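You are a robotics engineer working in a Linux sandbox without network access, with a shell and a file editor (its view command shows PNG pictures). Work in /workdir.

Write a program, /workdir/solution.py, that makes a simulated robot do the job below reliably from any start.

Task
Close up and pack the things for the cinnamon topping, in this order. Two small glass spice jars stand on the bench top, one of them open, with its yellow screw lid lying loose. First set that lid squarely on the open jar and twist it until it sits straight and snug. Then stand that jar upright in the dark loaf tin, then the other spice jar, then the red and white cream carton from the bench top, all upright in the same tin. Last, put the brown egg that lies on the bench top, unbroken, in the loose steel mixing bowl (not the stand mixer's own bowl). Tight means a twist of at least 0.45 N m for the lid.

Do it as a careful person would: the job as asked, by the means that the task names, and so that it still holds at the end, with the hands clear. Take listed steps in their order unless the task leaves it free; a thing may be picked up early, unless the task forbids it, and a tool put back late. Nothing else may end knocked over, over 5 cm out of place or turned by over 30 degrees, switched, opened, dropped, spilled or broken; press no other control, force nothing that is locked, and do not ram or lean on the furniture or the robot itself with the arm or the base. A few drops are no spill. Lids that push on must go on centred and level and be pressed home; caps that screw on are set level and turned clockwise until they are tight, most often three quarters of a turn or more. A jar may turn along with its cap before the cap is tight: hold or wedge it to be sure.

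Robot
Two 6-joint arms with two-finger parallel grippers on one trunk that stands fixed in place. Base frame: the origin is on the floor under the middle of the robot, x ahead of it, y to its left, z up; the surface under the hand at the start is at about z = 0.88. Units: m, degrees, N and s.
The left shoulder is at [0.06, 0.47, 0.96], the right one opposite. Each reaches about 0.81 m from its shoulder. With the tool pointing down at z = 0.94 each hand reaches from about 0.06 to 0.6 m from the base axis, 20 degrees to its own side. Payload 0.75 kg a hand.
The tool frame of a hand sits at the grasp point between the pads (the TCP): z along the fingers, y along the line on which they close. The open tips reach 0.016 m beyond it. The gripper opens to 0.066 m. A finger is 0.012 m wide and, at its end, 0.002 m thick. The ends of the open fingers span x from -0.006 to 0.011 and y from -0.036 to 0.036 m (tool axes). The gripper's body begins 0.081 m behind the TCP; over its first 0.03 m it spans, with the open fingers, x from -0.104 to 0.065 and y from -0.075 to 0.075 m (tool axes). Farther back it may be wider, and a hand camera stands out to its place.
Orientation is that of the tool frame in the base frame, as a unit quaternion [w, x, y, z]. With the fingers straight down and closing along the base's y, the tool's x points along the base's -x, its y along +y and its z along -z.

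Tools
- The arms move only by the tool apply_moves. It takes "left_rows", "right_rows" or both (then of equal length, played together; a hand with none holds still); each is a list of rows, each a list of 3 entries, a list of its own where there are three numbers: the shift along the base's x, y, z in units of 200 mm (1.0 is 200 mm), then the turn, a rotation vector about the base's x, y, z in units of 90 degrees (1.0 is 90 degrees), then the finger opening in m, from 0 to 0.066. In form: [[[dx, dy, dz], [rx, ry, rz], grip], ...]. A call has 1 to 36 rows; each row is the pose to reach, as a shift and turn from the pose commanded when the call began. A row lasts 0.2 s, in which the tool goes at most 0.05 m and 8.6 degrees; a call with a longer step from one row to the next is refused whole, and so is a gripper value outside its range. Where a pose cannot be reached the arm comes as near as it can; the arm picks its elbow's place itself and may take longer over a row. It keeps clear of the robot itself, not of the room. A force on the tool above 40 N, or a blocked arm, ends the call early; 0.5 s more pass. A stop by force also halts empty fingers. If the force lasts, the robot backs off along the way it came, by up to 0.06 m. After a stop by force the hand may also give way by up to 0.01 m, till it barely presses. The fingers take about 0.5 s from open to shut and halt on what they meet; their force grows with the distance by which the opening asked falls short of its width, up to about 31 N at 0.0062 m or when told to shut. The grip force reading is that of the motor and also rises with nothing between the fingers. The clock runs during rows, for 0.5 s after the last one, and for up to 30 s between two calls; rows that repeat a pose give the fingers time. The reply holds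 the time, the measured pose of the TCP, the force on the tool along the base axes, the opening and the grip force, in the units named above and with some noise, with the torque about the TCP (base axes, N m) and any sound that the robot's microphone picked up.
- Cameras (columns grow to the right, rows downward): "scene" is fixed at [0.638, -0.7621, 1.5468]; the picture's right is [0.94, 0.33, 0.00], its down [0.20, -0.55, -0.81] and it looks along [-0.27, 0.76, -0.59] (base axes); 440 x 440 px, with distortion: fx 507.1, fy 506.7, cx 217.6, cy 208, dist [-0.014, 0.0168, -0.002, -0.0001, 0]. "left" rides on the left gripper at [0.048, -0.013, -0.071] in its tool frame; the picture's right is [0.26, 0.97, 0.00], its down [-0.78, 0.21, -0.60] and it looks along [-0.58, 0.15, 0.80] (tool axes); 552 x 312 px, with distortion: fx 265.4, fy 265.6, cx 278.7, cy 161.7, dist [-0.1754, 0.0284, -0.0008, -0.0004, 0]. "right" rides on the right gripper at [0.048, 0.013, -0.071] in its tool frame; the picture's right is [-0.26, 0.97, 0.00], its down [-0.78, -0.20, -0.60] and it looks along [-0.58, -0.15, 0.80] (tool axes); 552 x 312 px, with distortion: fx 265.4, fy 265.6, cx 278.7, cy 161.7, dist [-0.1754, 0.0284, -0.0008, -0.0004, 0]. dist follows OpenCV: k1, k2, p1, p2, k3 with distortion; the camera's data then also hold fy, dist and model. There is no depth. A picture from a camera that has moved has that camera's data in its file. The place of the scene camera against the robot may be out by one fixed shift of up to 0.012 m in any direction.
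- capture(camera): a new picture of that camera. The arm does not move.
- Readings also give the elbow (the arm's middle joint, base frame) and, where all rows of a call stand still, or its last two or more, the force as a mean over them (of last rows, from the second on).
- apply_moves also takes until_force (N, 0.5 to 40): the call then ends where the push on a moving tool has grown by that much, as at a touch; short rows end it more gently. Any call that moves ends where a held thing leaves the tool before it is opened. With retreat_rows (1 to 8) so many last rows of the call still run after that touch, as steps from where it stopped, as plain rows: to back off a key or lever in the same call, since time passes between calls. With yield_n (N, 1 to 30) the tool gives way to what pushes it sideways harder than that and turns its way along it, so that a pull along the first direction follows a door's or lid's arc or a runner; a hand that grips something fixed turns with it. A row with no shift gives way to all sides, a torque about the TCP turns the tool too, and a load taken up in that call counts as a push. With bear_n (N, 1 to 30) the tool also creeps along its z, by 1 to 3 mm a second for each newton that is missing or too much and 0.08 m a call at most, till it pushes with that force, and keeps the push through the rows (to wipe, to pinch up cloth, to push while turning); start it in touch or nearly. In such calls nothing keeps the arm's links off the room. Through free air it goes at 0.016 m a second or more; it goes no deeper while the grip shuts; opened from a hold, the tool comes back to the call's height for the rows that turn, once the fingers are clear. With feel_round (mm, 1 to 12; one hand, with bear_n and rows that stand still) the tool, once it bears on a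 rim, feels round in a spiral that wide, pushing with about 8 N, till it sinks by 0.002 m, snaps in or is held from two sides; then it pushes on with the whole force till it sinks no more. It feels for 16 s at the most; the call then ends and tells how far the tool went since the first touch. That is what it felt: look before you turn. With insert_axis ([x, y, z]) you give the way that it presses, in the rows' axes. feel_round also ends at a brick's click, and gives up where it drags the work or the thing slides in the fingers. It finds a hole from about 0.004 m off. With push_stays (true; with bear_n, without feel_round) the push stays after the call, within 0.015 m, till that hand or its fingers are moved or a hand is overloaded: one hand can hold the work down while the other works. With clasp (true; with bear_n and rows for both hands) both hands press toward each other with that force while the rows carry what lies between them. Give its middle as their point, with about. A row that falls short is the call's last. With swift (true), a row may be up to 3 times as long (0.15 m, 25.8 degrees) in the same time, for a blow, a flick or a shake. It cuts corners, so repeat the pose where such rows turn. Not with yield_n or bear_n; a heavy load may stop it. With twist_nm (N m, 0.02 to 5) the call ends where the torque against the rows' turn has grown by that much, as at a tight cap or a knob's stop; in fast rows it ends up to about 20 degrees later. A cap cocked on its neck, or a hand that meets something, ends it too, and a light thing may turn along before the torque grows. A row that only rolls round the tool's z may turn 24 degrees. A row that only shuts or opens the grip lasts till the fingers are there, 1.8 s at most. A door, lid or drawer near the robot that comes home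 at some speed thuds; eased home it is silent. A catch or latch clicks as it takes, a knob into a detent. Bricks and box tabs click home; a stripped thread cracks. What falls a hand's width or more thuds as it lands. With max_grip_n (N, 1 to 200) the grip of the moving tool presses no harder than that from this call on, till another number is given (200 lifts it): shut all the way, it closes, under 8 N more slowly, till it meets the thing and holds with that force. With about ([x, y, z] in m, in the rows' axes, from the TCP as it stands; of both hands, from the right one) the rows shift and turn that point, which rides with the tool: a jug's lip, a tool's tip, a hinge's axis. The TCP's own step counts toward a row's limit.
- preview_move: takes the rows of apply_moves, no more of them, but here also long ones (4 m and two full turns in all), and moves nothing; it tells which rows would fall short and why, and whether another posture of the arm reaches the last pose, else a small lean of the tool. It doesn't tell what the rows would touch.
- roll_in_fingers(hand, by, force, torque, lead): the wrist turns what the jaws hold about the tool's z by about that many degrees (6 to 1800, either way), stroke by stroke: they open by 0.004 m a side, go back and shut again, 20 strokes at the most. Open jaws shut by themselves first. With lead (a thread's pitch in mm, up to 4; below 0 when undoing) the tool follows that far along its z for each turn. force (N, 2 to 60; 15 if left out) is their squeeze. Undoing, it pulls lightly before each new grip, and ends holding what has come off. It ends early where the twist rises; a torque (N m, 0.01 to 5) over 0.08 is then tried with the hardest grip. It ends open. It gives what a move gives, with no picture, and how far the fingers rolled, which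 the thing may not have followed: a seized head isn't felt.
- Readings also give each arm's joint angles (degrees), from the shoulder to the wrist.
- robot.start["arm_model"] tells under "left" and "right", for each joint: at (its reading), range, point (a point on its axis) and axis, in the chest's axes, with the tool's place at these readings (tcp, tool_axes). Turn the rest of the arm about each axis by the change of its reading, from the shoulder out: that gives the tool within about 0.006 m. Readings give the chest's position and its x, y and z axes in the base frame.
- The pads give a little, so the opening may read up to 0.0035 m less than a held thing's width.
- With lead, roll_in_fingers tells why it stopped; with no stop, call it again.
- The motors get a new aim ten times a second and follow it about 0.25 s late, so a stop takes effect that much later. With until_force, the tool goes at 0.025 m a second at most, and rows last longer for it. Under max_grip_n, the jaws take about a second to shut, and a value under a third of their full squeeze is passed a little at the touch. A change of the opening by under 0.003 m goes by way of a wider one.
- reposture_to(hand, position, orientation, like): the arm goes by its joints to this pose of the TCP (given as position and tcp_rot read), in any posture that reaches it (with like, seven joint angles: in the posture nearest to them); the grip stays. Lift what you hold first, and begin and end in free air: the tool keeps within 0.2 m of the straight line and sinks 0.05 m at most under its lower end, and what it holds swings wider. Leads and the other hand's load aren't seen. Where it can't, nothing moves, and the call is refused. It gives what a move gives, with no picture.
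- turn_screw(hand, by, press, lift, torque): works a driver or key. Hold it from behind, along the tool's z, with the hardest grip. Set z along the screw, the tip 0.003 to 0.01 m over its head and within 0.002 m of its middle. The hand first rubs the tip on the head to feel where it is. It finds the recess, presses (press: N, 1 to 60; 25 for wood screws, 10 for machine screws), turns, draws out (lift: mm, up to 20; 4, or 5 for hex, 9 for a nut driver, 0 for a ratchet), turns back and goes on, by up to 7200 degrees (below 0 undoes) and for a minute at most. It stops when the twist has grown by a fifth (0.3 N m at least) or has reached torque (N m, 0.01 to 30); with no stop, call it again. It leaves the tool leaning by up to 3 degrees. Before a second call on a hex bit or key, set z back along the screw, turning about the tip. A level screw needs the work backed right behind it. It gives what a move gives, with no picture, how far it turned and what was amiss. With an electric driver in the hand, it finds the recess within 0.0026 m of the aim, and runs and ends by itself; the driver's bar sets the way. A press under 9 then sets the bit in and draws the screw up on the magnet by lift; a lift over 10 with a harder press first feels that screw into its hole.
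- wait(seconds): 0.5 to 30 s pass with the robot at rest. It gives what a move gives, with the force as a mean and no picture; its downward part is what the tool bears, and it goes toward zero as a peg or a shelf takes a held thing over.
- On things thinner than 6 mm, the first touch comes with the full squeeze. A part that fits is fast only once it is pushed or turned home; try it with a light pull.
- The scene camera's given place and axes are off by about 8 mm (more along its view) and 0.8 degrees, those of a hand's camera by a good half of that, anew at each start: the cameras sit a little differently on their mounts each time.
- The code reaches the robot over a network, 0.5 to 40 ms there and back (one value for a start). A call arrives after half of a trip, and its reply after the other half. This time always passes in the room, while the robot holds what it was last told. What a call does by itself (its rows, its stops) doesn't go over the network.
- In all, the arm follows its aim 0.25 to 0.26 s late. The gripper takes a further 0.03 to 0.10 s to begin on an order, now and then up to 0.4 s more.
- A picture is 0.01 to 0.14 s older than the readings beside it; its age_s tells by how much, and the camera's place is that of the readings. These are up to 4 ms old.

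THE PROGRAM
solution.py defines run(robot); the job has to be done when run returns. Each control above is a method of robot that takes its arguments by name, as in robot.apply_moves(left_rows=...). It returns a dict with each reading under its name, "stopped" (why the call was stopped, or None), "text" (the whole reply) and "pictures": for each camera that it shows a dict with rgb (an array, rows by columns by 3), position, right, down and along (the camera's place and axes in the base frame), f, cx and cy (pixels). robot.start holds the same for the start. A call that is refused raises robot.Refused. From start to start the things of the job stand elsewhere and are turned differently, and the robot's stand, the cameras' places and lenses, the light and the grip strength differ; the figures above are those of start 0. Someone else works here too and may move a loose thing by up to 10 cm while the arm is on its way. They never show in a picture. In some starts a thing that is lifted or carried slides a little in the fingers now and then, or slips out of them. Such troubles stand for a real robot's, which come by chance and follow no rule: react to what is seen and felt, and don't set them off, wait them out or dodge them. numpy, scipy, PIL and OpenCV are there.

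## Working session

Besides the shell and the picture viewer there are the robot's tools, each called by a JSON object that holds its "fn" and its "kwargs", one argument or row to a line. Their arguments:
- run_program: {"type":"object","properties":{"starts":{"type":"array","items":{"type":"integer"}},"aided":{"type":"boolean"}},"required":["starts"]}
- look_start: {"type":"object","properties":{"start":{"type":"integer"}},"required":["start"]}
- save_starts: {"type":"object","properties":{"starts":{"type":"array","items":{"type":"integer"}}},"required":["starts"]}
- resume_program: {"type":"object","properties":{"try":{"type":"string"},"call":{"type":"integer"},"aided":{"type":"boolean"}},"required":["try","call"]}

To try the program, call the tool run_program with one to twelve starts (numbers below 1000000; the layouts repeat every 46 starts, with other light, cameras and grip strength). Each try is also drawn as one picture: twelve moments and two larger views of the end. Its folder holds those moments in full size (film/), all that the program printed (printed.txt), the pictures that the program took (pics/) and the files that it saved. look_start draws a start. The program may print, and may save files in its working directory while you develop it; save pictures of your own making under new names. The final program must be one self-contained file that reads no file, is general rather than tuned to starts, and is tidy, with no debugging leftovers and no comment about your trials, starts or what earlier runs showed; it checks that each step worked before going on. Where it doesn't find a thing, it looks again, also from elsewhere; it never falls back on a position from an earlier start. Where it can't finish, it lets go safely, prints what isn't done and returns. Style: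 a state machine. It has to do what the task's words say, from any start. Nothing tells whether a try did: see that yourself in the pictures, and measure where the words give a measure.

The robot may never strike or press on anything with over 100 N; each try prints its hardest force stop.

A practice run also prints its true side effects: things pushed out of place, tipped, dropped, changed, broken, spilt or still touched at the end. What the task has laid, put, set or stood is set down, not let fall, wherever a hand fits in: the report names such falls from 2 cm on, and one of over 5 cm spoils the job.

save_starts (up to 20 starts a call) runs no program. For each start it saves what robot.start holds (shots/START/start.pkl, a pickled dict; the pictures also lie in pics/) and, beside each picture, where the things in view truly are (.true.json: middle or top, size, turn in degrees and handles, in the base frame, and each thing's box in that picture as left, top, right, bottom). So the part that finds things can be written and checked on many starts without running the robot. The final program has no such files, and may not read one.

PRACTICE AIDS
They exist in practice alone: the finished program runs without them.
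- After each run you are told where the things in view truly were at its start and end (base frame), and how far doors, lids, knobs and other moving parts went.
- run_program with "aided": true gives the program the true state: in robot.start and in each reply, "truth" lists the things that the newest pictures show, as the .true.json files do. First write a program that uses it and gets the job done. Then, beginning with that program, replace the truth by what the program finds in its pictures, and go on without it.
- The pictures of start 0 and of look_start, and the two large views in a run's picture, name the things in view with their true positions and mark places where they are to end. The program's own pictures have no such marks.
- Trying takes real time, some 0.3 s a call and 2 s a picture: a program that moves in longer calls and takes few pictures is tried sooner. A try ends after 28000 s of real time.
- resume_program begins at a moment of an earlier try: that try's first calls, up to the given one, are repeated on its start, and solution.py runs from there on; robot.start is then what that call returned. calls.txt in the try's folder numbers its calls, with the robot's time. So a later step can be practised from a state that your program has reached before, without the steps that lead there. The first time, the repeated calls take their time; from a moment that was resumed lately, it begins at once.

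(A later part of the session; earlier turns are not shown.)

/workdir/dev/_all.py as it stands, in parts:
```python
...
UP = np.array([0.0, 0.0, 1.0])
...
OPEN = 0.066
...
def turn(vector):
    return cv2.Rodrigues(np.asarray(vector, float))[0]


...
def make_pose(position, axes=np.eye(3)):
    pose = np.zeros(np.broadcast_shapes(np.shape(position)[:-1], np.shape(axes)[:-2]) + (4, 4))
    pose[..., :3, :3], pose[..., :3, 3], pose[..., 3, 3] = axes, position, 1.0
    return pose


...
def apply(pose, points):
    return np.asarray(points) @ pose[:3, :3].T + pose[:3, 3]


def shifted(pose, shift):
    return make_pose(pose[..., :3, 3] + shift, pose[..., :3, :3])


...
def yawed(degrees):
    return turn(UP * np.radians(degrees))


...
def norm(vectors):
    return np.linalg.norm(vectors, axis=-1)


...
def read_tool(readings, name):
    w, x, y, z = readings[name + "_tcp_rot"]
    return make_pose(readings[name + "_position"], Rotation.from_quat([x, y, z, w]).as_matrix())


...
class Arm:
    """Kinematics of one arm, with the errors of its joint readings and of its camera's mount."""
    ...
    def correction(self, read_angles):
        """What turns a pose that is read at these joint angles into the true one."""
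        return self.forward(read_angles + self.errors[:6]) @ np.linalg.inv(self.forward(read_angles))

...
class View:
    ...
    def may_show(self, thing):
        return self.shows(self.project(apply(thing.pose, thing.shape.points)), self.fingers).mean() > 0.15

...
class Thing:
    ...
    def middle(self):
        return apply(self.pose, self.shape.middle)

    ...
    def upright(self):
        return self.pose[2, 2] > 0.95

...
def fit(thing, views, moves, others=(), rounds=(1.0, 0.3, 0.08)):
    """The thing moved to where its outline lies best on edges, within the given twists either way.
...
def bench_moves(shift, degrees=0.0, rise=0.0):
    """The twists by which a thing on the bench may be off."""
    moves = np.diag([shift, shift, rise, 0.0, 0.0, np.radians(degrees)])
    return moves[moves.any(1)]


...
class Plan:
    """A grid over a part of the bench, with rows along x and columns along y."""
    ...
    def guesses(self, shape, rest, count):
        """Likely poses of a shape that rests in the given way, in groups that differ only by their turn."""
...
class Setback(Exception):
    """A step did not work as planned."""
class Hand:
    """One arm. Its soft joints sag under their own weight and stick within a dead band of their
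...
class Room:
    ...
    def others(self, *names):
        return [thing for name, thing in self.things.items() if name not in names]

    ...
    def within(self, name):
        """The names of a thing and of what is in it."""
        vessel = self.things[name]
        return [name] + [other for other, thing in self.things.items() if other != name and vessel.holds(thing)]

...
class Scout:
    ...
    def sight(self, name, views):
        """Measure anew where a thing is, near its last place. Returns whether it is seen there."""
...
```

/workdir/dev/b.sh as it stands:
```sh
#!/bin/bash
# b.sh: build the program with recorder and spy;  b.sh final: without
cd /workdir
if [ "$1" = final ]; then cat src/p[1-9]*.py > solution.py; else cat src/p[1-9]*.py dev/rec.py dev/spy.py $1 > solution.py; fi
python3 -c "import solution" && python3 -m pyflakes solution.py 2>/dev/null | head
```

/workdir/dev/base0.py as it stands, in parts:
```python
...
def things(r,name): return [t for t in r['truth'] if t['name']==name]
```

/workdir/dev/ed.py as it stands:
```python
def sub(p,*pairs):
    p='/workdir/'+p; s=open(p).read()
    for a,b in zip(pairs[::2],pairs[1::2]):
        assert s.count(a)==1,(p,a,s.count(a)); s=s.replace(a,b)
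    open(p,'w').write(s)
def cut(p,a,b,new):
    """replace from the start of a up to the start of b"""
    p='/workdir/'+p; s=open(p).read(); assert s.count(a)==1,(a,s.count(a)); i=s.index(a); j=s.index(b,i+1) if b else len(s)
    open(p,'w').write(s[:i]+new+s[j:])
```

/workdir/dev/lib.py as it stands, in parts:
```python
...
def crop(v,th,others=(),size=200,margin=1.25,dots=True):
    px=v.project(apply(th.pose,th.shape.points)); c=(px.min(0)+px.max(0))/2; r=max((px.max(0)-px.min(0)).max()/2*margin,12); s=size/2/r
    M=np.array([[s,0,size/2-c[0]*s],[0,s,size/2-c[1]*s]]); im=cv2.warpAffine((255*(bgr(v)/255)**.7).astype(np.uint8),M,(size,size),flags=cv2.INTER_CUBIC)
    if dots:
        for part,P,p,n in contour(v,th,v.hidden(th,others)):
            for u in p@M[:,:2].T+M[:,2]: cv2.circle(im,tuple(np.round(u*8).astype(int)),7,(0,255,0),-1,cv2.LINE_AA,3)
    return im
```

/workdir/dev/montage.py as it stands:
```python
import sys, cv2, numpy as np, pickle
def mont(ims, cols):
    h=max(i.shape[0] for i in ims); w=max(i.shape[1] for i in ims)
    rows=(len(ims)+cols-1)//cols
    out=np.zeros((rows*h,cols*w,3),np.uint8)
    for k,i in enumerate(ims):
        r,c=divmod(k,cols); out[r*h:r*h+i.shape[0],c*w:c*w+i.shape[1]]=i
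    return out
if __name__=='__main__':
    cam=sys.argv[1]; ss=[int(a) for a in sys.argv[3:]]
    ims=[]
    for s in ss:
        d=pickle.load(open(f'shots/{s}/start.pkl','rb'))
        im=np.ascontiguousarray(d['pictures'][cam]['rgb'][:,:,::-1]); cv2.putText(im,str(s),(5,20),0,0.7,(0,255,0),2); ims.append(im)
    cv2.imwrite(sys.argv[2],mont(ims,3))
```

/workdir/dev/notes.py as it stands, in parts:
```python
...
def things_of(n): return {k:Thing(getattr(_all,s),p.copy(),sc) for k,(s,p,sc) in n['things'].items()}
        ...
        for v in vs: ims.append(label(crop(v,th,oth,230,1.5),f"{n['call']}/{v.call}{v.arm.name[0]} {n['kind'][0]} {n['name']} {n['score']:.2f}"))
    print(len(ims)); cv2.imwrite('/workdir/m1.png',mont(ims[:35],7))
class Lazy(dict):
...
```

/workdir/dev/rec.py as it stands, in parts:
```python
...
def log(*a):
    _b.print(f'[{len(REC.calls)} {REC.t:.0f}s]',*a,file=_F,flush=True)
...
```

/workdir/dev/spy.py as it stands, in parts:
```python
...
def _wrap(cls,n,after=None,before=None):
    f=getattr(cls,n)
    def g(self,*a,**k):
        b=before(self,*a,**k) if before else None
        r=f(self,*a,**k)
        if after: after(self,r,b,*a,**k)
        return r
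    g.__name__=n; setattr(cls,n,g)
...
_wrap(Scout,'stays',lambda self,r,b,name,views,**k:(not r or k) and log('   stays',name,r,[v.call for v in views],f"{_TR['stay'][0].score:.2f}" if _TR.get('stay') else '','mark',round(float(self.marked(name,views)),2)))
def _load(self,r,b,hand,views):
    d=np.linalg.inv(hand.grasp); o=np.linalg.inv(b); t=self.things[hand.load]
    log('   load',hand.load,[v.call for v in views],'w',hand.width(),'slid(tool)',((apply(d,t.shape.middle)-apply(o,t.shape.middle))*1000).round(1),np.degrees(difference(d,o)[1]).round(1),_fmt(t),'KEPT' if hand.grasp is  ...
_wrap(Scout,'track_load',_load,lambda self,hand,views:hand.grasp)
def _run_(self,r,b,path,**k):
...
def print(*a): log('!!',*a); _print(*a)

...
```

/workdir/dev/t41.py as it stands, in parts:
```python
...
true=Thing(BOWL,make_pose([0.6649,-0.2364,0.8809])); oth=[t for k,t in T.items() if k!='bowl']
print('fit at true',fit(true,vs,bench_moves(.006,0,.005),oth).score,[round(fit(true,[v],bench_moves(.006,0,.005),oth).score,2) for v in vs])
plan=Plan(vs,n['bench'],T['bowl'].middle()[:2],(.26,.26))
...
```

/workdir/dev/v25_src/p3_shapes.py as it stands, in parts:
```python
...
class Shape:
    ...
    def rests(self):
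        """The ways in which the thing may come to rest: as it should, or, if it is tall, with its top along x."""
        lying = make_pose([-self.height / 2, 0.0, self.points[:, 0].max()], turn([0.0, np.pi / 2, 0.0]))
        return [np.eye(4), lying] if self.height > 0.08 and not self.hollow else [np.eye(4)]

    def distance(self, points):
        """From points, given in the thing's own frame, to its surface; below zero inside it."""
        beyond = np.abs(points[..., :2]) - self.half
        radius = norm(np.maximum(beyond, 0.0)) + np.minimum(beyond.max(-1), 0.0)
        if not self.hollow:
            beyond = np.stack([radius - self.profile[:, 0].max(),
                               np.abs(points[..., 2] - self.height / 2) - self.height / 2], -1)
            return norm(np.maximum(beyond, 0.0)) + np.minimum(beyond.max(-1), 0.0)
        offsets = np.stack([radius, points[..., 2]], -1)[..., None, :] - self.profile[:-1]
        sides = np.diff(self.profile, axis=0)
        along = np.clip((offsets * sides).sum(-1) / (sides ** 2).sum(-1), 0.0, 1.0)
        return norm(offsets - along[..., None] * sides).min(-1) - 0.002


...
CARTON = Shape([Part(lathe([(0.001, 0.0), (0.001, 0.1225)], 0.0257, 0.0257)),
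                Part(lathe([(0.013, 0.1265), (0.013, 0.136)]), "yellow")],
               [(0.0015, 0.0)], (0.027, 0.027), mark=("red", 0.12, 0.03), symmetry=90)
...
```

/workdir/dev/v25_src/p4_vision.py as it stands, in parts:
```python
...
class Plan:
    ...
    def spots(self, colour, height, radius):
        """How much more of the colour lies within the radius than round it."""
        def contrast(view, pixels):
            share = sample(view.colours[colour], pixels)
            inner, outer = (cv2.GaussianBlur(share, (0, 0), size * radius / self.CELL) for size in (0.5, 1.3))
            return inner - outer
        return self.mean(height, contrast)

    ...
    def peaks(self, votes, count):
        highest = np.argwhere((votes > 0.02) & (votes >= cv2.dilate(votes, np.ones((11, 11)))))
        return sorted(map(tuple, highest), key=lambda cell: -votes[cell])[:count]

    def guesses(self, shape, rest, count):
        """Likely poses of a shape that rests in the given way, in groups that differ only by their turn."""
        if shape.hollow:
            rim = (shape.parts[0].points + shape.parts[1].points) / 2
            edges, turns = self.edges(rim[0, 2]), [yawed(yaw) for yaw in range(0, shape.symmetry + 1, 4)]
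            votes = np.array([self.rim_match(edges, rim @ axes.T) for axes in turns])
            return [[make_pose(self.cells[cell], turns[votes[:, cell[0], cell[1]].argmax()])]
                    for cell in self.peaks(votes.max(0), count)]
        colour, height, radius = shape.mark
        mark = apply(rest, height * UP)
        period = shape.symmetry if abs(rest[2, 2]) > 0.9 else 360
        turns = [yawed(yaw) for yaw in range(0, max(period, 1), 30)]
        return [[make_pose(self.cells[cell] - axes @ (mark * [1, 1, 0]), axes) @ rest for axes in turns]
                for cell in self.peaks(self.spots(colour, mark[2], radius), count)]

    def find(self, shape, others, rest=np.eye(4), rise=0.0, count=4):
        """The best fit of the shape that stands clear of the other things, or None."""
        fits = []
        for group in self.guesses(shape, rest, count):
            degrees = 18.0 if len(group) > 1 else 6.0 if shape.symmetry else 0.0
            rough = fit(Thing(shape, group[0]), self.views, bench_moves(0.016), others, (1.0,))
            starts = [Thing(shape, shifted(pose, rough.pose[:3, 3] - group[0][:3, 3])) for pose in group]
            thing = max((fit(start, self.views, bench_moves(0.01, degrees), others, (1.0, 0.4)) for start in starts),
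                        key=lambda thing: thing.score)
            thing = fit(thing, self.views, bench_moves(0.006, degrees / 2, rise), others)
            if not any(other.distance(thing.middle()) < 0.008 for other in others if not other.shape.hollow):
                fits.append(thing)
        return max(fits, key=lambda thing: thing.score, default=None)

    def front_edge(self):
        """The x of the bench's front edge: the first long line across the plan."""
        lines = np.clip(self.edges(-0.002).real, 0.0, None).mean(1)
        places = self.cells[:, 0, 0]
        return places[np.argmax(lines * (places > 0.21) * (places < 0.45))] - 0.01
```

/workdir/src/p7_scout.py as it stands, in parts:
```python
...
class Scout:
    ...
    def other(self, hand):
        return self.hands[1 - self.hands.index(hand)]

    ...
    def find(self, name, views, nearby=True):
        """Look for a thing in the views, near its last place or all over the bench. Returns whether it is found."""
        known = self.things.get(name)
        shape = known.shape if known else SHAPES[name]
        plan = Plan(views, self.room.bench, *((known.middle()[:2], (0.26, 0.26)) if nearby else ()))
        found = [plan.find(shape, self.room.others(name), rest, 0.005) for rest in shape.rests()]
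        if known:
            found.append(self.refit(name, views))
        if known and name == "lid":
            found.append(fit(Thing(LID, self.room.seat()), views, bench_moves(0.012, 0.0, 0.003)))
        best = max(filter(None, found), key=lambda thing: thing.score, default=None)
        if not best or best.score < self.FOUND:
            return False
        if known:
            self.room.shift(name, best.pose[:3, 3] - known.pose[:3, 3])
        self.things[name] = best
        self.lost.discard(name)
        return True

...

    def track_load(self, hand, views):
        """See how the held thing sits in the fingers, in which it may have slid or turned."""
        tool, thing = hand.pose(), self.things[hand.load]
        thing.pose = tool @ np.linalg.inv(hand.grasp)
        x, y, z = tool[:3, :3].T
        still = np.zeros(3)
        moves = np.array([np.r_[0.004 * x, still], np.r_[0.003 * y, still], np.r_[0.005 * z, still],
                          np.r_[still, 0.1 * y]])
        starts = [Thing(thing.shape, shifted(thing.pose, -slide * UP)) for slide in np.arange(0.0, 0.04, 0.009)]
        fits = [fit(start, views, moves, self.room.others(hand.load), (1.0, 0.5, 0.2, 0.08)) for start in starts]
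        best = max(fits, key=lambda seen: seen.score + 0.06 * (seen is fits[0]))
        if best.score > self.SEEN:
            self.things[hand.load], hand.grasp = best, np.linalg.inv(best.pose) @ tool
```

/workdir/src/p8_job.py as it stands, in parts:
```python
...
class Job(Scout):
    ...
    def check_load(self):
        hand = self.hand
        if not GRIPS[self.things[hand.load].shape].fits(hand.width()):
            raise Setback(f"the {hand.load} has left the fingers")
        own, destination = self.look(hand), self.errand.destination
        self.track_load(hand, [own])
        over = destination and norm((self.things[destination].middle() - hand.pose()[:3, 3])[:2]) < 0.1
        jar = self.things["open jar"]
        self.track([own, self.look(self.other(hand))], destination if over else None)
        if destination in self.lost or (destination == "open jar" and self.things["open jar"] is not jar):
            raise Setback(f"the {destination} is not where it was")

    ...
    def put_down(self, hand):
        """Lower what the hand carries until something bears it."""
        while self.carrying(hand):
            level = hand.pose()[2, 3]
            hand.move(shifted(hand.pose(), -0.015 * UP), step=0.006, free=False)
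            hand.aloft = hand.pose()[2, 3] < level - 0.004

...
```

```bash
cd /workdir/dev; cat lib.py | head -60; cat > t49.py <<'E'
"""wide in-hand fit at first look after the lift: estimated slide against the truth"""
from notes import *
import _all
TN={'open jar':'spice jar','other jar':'spice jar','carton':'single cream carton'}
out=[]
for d in sorted(glob.glob('/workdir/runs/02[0-7]_start*')):
    run=d.split('/')[-1]
    if not os.path.exists(d+'/log.pkl'): continue
    try: V=Lazy(run)
    except Exception: continue
    D=V.D; sight=None
    for n in D['notes']:
        if n['kind']=='sight': sight=n
        if n['kind']!='load' or sight is None or n['name'] not in TN or sight['name']!=n['name']: continue
        s=sight; sight=None
        c=n['views'][0]; v=V[c]; h=v.arm.name
        g=max(k for k in range(c) if 'close_on' in D['calls'][k][3] and 'set_grip' in D['calls'][k][3])
        def tool_at(k): rd=V.R[k]; return V.arms[h].correction(np.radians(rd[h+'_joint angles'])[Arm.JOINTS])@read_tool(rd,h)
        t0,t1=tool_at(g),tool_at(c-1); shape=getattr(_all,n['shape'])
        th=Thing(shape,s['pose'].copy())
        if not th.upright(): continue
        th.pose=shifted(th.pose,t0[:3,1]*((t0[:3,3]-th.middle())@t0[:3,1])); grasp=np.linalg.inv(th.pose)@t0
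        pose=t1@np.linalg.inv(grasp)
        tr=[t for t in v.truth or [] if t['name']==TN[n['name']] and 'centre' in t]
        true=None
        if tr: t=min(tr,key=lambda t:norm(np.array(t['centre'])-t1[:3,3])); true=apply(pose,shape.middle)[2]-t['centre'][2]
        x,y,z=t1[:3,:3].T; o=np.zeros(3); moves=np.array([np.r_[.004*x,o],np.r_[.003*y,o],np.r_[.005*z,o],np.r_[o,.1*y]])
        oth=[t for k,t in things_of(n).items() if k!=n['name']]
        sl=np.arange(0,shape.height-grasp[2,3]+.016,.009)
        F=[fit(Thing(shape,shifted(pose,-s_*UP)),[v],moves,oth,(1,.5,.2,.08)) for s_ in sl]
        b=max(F,key=lambda f:f.score+.06*(f is F[0])); est=pose[2,3]-b.pose[2,3]
        out.append((run,c,n['name'],true,est,b.score,F[0].score))
        if (true is not None and abs(true)>.012) or est>.01 or b.score<.42: print(run,c,n['name'],'true',None if true is None else round(true*1000),'est',round(est*1000),[round(float(f.score),2) for f in F],flush=True)
print(len(out))
E
time python3 t49.py
```

```text
import glob,pickle,sys,os,time
_src=''.join(open(f).read() for f in sorted(glob.glob('/workdir/src/p[0-9]*.py')))
open('/workdir/dev/_all.py','w').write(_src)
from _all import *
from montage import mont
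np.set_printoptions(precision=2,suppress=True,linewidth=200)
def load_old(run):
    D=pickle.load(open(f'/workdir/runs/{run}/log.pkl','rb')); arms={h:Arm(h,D['start']) for h in HANDS}
    V=[View(e['pic'],arms[e['cam']],np.radians(e['read'][e['cam']+'_joint angles'])[Arm.JOINTS],e['read'][e['cam']+'_width']) for e in D['log']]
    return D,arms,V
def load(run,calib=True,nsurvey=22):
    """returns D, arms, views (each with .call, .stack, .truth), things"""
    D=pickle.load(open(f'/workdir/runs/{run}/log.pkl','rb')); arms={h:Arm(h,D['start']) for h in HANDS}
    rd=dict(D['start']); V=[]; D['scene']=[]
    for k,(n,kw,r,st) in enumerate(D['calls']):
        if n=='capture':
            h=kw['camera']; p=dict(r['pictures'][h]); p['rgb']=cv2.imdecode(p['rgb'],1)
            if h=='scene': D['scene'].append(p); continue
            v=View(p,arms[h],np.radians(rd[h+'_joint angles'])[Arm.JOINTS],rd[h+'_width']); v.call=k+1; v.stack=st; v.truth=r.get('truth'); V.append(v)
        elif 'time' in r: rd.update(r)
    if calib:
        f=f'/workdir/dev/cache/{run}.pkl'; os.makedirs('/workdir/dev/cache',exist_ok=True)
        if calib=='new' or not os.path.exists(f):
            calibrate(list(arms.values()),V[:nsurvey]); pickle.dump({h:a.errors for h,a in arms.items()},open(f,'wb'))
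        for h,e in pickle.load(open(f,'rb')).items(): arms[h].errors=e
        for v in V: v.update(); v.fingers=v.finger_mask(4)
    return D,arms,V
def true_things(D):
    T={}
    for tr in [D['start'].get('truth')]+[c[2].get('truth') for c in D['calls'][:47]]:
        for t in tr or []:
            c=np.array(t.get('centre',t.get('top'))); n=t['name']
            if n=='lid': n='lid' if c[2]<.9 else 'jarlid' if c[2]<1 else 'cap'
            n={'single cream carton':'carton','loaf tin':'tin','tin':'x','steel mixing bowl':'bowl'}.get(n,n)
            T.setdefault(n+(f'{c[1]:.3f}' if n=='spice jar' else ''),(c,t.get('yaw'),t))
    for k in [k for k in T if k.startswith('spice')]:
        v=T.pop(k); T['jar2' if norm(v[0][:2]-T['jarlid'][0][:2])<.01 else 'jar1']=v
    return T
def bgr(v): return np.ascontiguousarray(v.rgb[:,:,::-1])
def draw(im,v,P,col=(0,255,0),s=1):
    for u in v.project(P):
        if abs(u).max()<2000: cv2.circle(im,tuple(np.round(((u+.5)*s-.5)*8).astype(int)),4 if s==1 else 8,col,-1,cv2.LINE_AA,3)
def label(im,t): cv2.putText(im,str(t),(4,14),0,0.5,(0,255,0),1); return im
SURV=sorted(os.path.basename(p) for p in glob.glob('/workdir/runs/007_*'))
SH=dict(lid=LID,jar1=OPEN_JAR,jar2=JAR,carton=CARTON,egg=EGG,tin=TIN,bowl=BOWL)
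def truth_things(D,off=(0,0,0)):
    T=true_things(D)
    return {n:Thing(s,make_pose(np.r_[T[n][0][:2],.88]+off,turn(UP*np.radians(T[n][1] if s.symmetry else 0)))) for n,s in SH.items() if n in T}
def crop(v,th,others=(),size=200,margin=1.25,dots=True):
    px=v.project(apply(th.pose,th.shape.points)); c=(px.min(0)+px.max(0))/2; r=max((px.max(0)-px.min(0)).max()/2*margin,12); s=size/2/r
    M=np.array([[s,0,size/2-c[0]*s],[0,s,size/2-c[1]*s]]); im=cv2.warpAffine((255*(bgr(v)/255)**.7).astype(np.uint8),M,(size,size),flags=cv2.INTER_CUBIC)
    if dots:
        for part,P,p,n in contour(v,th,v.hidden(th,others)):
            for u in p@M[:,:2].T+M[:,2]: cv2.circle(im,tuple(np.round(u*8).astype(int)),7,(0,255,0),-1,cv2.LINE_AA,3)
    return im
021_start10 145 open jar true 4 est 1 [0.31, 0.29, 0.29, 0.33, 0.3, 0.13]
021_start10 180 other jar true 46 est 39 [0.33, 0.24, 0.31, 0.39, 0.55, 0.55]
021_start12 191 carton true 2 est 3 [0.39, 0.37, 0.19, 0.2, 0.24, 0.19, 0.22, 0.2, 0.17]
021_start7 190 carton true -2 est 0 [0.32, 0.25, 0.26, 0.32, 0.32, 0.3, 0.22, 0.24, 0.22]
022_start15 169 open jar true 3 est -1 [0.36, 0.32, 0.33, 0.34, 0.22, 0.21]
022_start16 180 open jar true 8 est 2 [0.38, 0.35, 0.35, 0.36, 0.26, 0.23]
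022_start16 202 other jar true 50 est 45 [0.33, 0.32, 0.31, 0.27, 0.52, 0.6]
023_start13 140 open jar true 1 est 0 [0.39, 0.31, 0.31, 0.3, 0.3, 0.19]
023_start13 193 carton true 0 est 0 [0.4, 0.34, 0.16, 0.17, 0.15, 0.12, 0.12, 0.11, 0.11]
023_start15 164 open jar true 2 est 4 [0.34, 0.34, 0.32, 0.32, 0.32, 0.2]
023_start17 194 carton true 2 est 3 [0.27, 0.21, 0.19, 0.17, 0.19, 0.2, 0.16, 0.16, 0.13]
023_start19 189 other jar true 36 est 33 [0.33, 0.31, 0.3, 0.62, 0.61, 0.27]
023_start21 204 other jar true 3 est 0 [0.41, 0.33, 0.35, 0.36, 0.2, 0.17]
023_start21 227 carton true 3 est 1 [0.28, 0.22, 0.22, 0.22, 0.22, 0.2, 0.17, 0.08, 0.05]
024_start23 286 carton true 6 est 1 [0.28, 0.23, 0.23, 0.24, 0.24, 0.19, 0.13, 0.12, 0.11]
025_start22 317 carton true 3 est 1 [0.26, 0.27, 0.2, 0.23, 0.21, 0.18, 0.11, 0.08, 0.06]
027_start25 242 open jar true 29 est 26 [0.27, 0.34, 0.45, 0.44, 0.26, 0.18]
027_start25 417 carton true 59 est 55 [0.24, 0.26, 0.19, 0.21, 0.2, 0.21, 0.47, 0.44, 0.19]
027_start27 359 carton true 1 est 1 [0.24, 0.19, 0.17, 0.16, 0.17, 0.16, 0.14, 0.12, 0.15]
135
real	0m19.924s
user	0m28.333s
sys	0m1.923s
```

```bash
cd /workdir; python3 - <<'E'
import sys; sys.path.insert(0,'dev')
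from ed import *
cut('src/p7_scout.py','    def track_load(',None,'''    def track_load(self, hand, view):
        """See how the held thing sits in the fingers, in which it may have slid or turned. Returns how far it sank."""
        tool, thing = hand.pose(), self.things[hand.load]
        thing.pose = tool @ np.linalg.inv(hand.grasp)
        x, y, z = tool[:3, :3].T
        moves = np.r_[np.c_[[0.004 * x, 0.003 * y, 0.005 * z], np.zeros((3, 3))], [np.r_[0.0, 0.0, 0.0, 0.1 * y]]]
        slides = np.arange(0.0, thing.top() - tool[2, 3] + 0.016, 0.009) if thing.top() > tool[2, 3] - 0.016 else [0.0]
        fits = [fit(Thing(thing.shape, shifted(thing.pose, -slide * UP)), [view], moves, self.room.others(hand.load),
                    (1.0, 0.5, 0.2, 0.08)) for slide in slides]
        best = max(fits, key=lambda seen: seen.score + 0.08 * (seen is fits[0]))
        if best.score > self.SEEN:
            self.things[hand.load], hand.grasp = best, np.linalg.inv(best.pose) @ tool
        return thing.middle()[2] - best.middle()[2]
''')
sub('src/p7_scout.py','''        slides = np.arange(0.0, thing.top() - tool[2, 3] + 0.016, 0.009) if thing.top() > tool[2, 3] - 0.016 else [0.0]
''','''        slides = np.arange(0.0, max(thing.top() - tool[2, 3], 0.0) + 0.016, 0.009)
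''')
sub('src/p3_shapes.py','''    def distance(self, points):
        return self.shape.distance((''','''    def top(self):
        return apply(self.pose, self.shape.points)[:, 2].max()

    def distance(self, points):
        return self.shape.distance((''')
sub('src/p8_job.py','''        self.track_load(hand, [own])
''','''        if self.track_load(hand, own) > 0.015 and self.attempts[hand.load] < 5:
            self.put_down(hand)
            raise Setback(f"the {hand.load} has slid in the fingers")
''')
sub('dev/spy.py','''def _load(self,r,b,hand,views):
''','''def _load(self,r,b,hand,view):
    views=[view]
''',"'KEPT' if hand.grasp is b else '')","'KEPT' if hand.grasp is b else '',f'sank {r*1000:.0f}')","lambda self,hand,views:hand.grasp","lambda self,hand,view:hand.grasp")
E
cd dev; cat > t48.py <<'E'
from notes import *
V=Lazy('027_start25'); D=V.D
n=[n for n in D['notes'] if n['call']<=496][-1]; T=things_of(n)
oth=[t for k,t in T.items() if k!='carton']
rest=CARTON.rests()[1]
for lo,hi in ((451,497),(439,451)):
  vs=[V[c] for c in range(lo,hi) if D['calls'][c-1][0]=='capture']
  true=Thing(CARTON,make_pose([.507,.396,.88],yawed(89))@rest)
  r=fit(true,vs,bench_moves(.01,10,.005),oth); print('fit at true',r.score,r.middle())
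  plan=Plan(vs,n['bench'])
  for mark in (("red",.12,.03),("yellow",.131,.013)):
    CARTON.mark=mark
    print([apply(g[0],CARTON.mark[1]*UP) for g in plan.guesses(CARTON,rest,8)], apply(r.pose,mark[1]*UP))
    r2=plan.find(CARTON,oth,rest,.005); print(r2.middle(),r2.score)
ims=[crop(v,r,oth,260,1.6) for v in sorted([v for v in vs if v.may_show(r)],key=lambda v:norm(v.position-r.middle()))[:8]]
cv2.imwrite('/workdir/m1.png',mont(ims,4))
E
python3 t48.py
```

```text
fit at true 0.7857854 [0.5  0.4  0.91]
[array([0.52, 0.34, 0.91]), array([ 0.61, -0.43,  0.91]), array([ 0.83, -0.4 ,  0.91]), array([ 0.29, -0.48,  0.91]), array([ 0.52, -0.44,  0.91]), array([ 0.61, -0.49,  0.91]), array([ 0.67, -0.41,  0.91]), array([ 0.75, -0.4 ,  0.91])] [0.5  0.45 0.91]
[ 0.34 -0.49  0.9 ] 0.4342778
[array([ 0.88, -0.39,  0.91]), array([ 0.88, -0.43,  0.91]), array([0.65, 0.16, 0.91]), array([0.72, 0.25, 0.91]), array([0.65, 0.35, 0.91]), array([0.78, 0.15, 0.91]), array([0.5 , 0.46, 0.91]), array([ 0.22, -0.47,  0.91])] [0.5  0.46 0.91]
[ 0.82 -0.45  0.91] 0.46229684
fit at true 0.80596554 [0.5  0.4  0.91]
[array([0.52, 0.35, 0.91]), array([ 0.61, -0.44,  0.91]), array([0.48, 0.44, 0.91]), array([ 0.81, -0.41,  0.91]), array([ 0.83, -0.49,  0.91]), array([ 0.54, -0.47,  0.91]), array([0.52, 0.03, 0.91]), array([ 0.33, -0.59,  0.91])] [0.5  0.45 0.91]
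[0.5  0.4  0.91] 0.8044453
[array([ 0.54, -0.44,  0.91]), array([0.51, 0.47, 0.91]), array([0.56, 0.02, 0.91]), array([0.65, 0.16, 0.91]), array([0.66, 0.35, 0.91]), array([0.33, 0.19, 0.91]), array([0.72, 0.25, 0.91]), array([0.77, 0.15, 0.91])] [0.5  0.46 0.91]
[0.5  0.42 0.91] 0.50658095
```

View /workdir/m1.png

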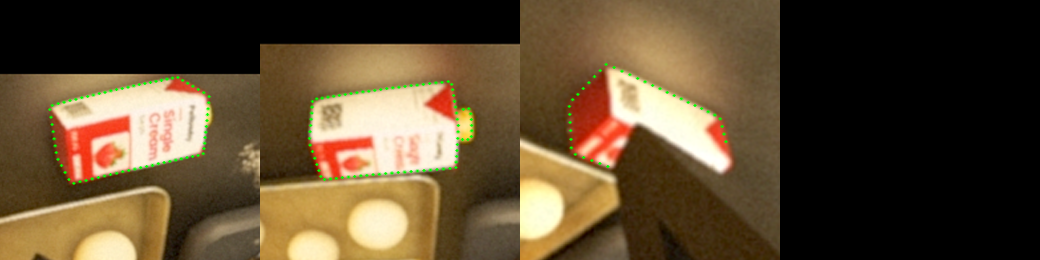

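```bash
cd /workdir; python3 - <<'E'
import sys; sys.path.insert(0,'dev')
from ed import *
cut('src/p4_vision.py','        colour, height, radius = shape.mark\n        mark = apply(rest','    def front_edge','''        colour, height, radius = shape.mark
        standing = rest[2, 2] > 0.9
        marks = apply(rest, [height * UP] if standing else [height * UP, (shape.height - height) * UP])
        turns = [yawed(yaw) for yaw in range(0, max(shape.symmetry, 1) if standing else 360, 30)]
        return [[make_pose(self.cells[cell] - axes @ (mark * [1, 1, 0]), axes) @ rest for axes in turns for mark in marks]
                for cell in self.peaks(self.spots(colour, marks[0, 2], radius), count)]

    def find(self, shape, others, rest):
        """The best fit of the shape that stands clear of the other things, or None."""
        fits, standing = [], rest[2, 2] > 0.9
        for group in self.guesses(shape, rest, 4):
            degrees = 18.0 if len(group) > 1 else 6.0 if shape.symmetry else 0.0
            if standing:
                rough = fit(Thing(shape, group[0]), self.views, bench_moves(0.016), others, (1.0,))
                group = shifted(np.array(group), rough.pose[:3, 3] - group[0][:3, 3])
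            moves = bench_moves(0.01 if standing else 0.022, degrees)
            thing = max((fit(Thing(shape, pose), self.views, moves, others, (1.0, 0.4)) for pose in group),
                        key=lambda thing: thing.score)
            thing = fit(thing, self.views, bench_moves(0.006, degrees / 2, 0.005), others)
            if not any(other.distance(thing.middle()) < 0.008 for other in others if not other.shape.hollow):
                fits.append(thing)
        return max(fits, key=lambda thing: thing.score, default=None)

''')
sub('src/p4_vision.py','in groups that differ only by their turn."""','in groups that share one sighting."""')
sub('src/p7_scout.py','self.room.others(name), rest, 0.005)','self.room.others(name), rest)',
'if not best or best.score < self.FOUND:','if not best or best.score < max(self.FOUND, shape.chance + 0.05 if nearby else 0.0):')
E
cd dev; sed -i 's/plan.find(CARTON,oth,rest,.005)/plan.find(CARTON,oth,rest)/; s/,("yellow",.131,.013))/,)/' t48.py; time python3 t48.py; grep -h "find tin" ../runs/02*/out.txt | awk '{print $5, $NF}' | sort | uniq -c | sort -k3 | head -40
```

```text
fit at true 0.7857854 [0.5  0.4  0.91]
[array([0.52, 0.34, 0.91]), array([ 0.61, -0.43,  0.91]), array([ 0.83, -0.4 ,  0.91]), array([ 0.29, -0.48,  0.91]), array([ 0.52, -0.44,  0.91]), array([ 0.61, -0.49,  0.91]), array([ 0.67, -0.41,  0.91]), array([ 0.75, -0.4 ,  0.91])] [0.5  0.45 0.91]
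[0.5  0.4  0.91] 0.820192
fit at true 0.80596554 [0.5  0.4  0.91]
[array([0.52, 0.35, 0.91]), array([ 0.61, -0.44,  0.91]), array([0.48, 0.44, 0.91]), array([ 0.81, -0.41,  0.91]), array([ 0.83, -0.49,  0.91]), array([ 0.54, -0.47,  0.91]), array([0.52, 0.03, 0.91]), array([ 0.33, -0.59,  0.91])] [0.5  0.45 0.91]
[0.5  0.4  0.91] 0.81526554
      1 2 FOUND
      1 5 FOUND
      1 11 s0.55
      1 4 s0.59
      1 22 s0.63
      1 2 s0.64
      1 2 s0.65
      1 4 s0.65
      1 22 s0.66
      1 2 s0.67
      1 22 s0.67
      2 22 s0.68
      2 4 s0.68
      1 11 s0.69
      1 22 s0.70
      3 22 s0.71
      4 22 s0.72
      7 22 s0.73
      1 2 s0.74
      1 33 s0.74
      3 22 s0.74
      3 22 s0.75
      2 22 s0.76
      2 22 s0.77
      1 2 s0.78
      1 4 s0.78
      4 22 s0.78
      1 22 s0.79
      1 22 s0.80
      3 22 s0.81
real	0m8.203s
user	0m11.729s
sys	0m0.223s
```

```bash
cd /workdir; python3 - <<'E'
import sys; sys.path.insert(0,'dev')
from ed import *
cut('src/p7_scout.py','        plan = Plan(views, self.room.bench, *(','        if known:\n            found.append(self.refit','''        others = self.room.others(*self.room.within(name)) if known else self.room.others()
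        plan = Plan(views, self.room.bench, *((known.middle()[:2], (0.26, 0.26)) if nearby else ()))
        found = [plan.find(shape, others, rest) for rest in shape.rests()]
''')
E
cat > dev/inj3.py <<'E'

# dev: a tall thing is let go on its way to the tin
_DROPPED=set()
_play=Hand.play
_JOB=[None]
def _mark(self): _JOB[0]=self
_wrap(Job,'carry',before=_mark)
def _play3(self,aims,**options):
    job=_JOB[0]; names=[f.name for f in _tb.extract_stack()[-8:]]
    if job and self.load and self.aloft and job.errand.destination=='tin' and self.load not in _DROPPED and 'carry' in names and 'move' in names and 'put_down' not in names and len(aims)>8:
        _DROPPED.add(self.load); rng=np.random.default_rng(int(abs(job.things['egg'].pose[1,3])*1e5)+len(_DROPPED))
        k=int(len(aims)*rng.uniform(.15,.6)); r=self.robot._r; f=r.apply_moves
        class P:
            def __getattr__(s,n): return getattr(r,n)
            def apply_moves(s,**kw):
                rows=kw[self.name+'_rows'][:k+4]
                for row in rows[k:]: row[2]=OPEN
                return f(**{self.name+'_rows':rows})
        self.robot._r=P(); _play(self,aims[:k+4]); self.robot._r=r
        log('   INJECT drop',self.load,k,len(aims)); _play(self,[self.aim]*2)
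        return 'the held thing left the tool'
    return _play(self,aims,**options)
Hand.play=_play3
E
dev/b.sh dev/inj3.py
```

```text
(no output)
```

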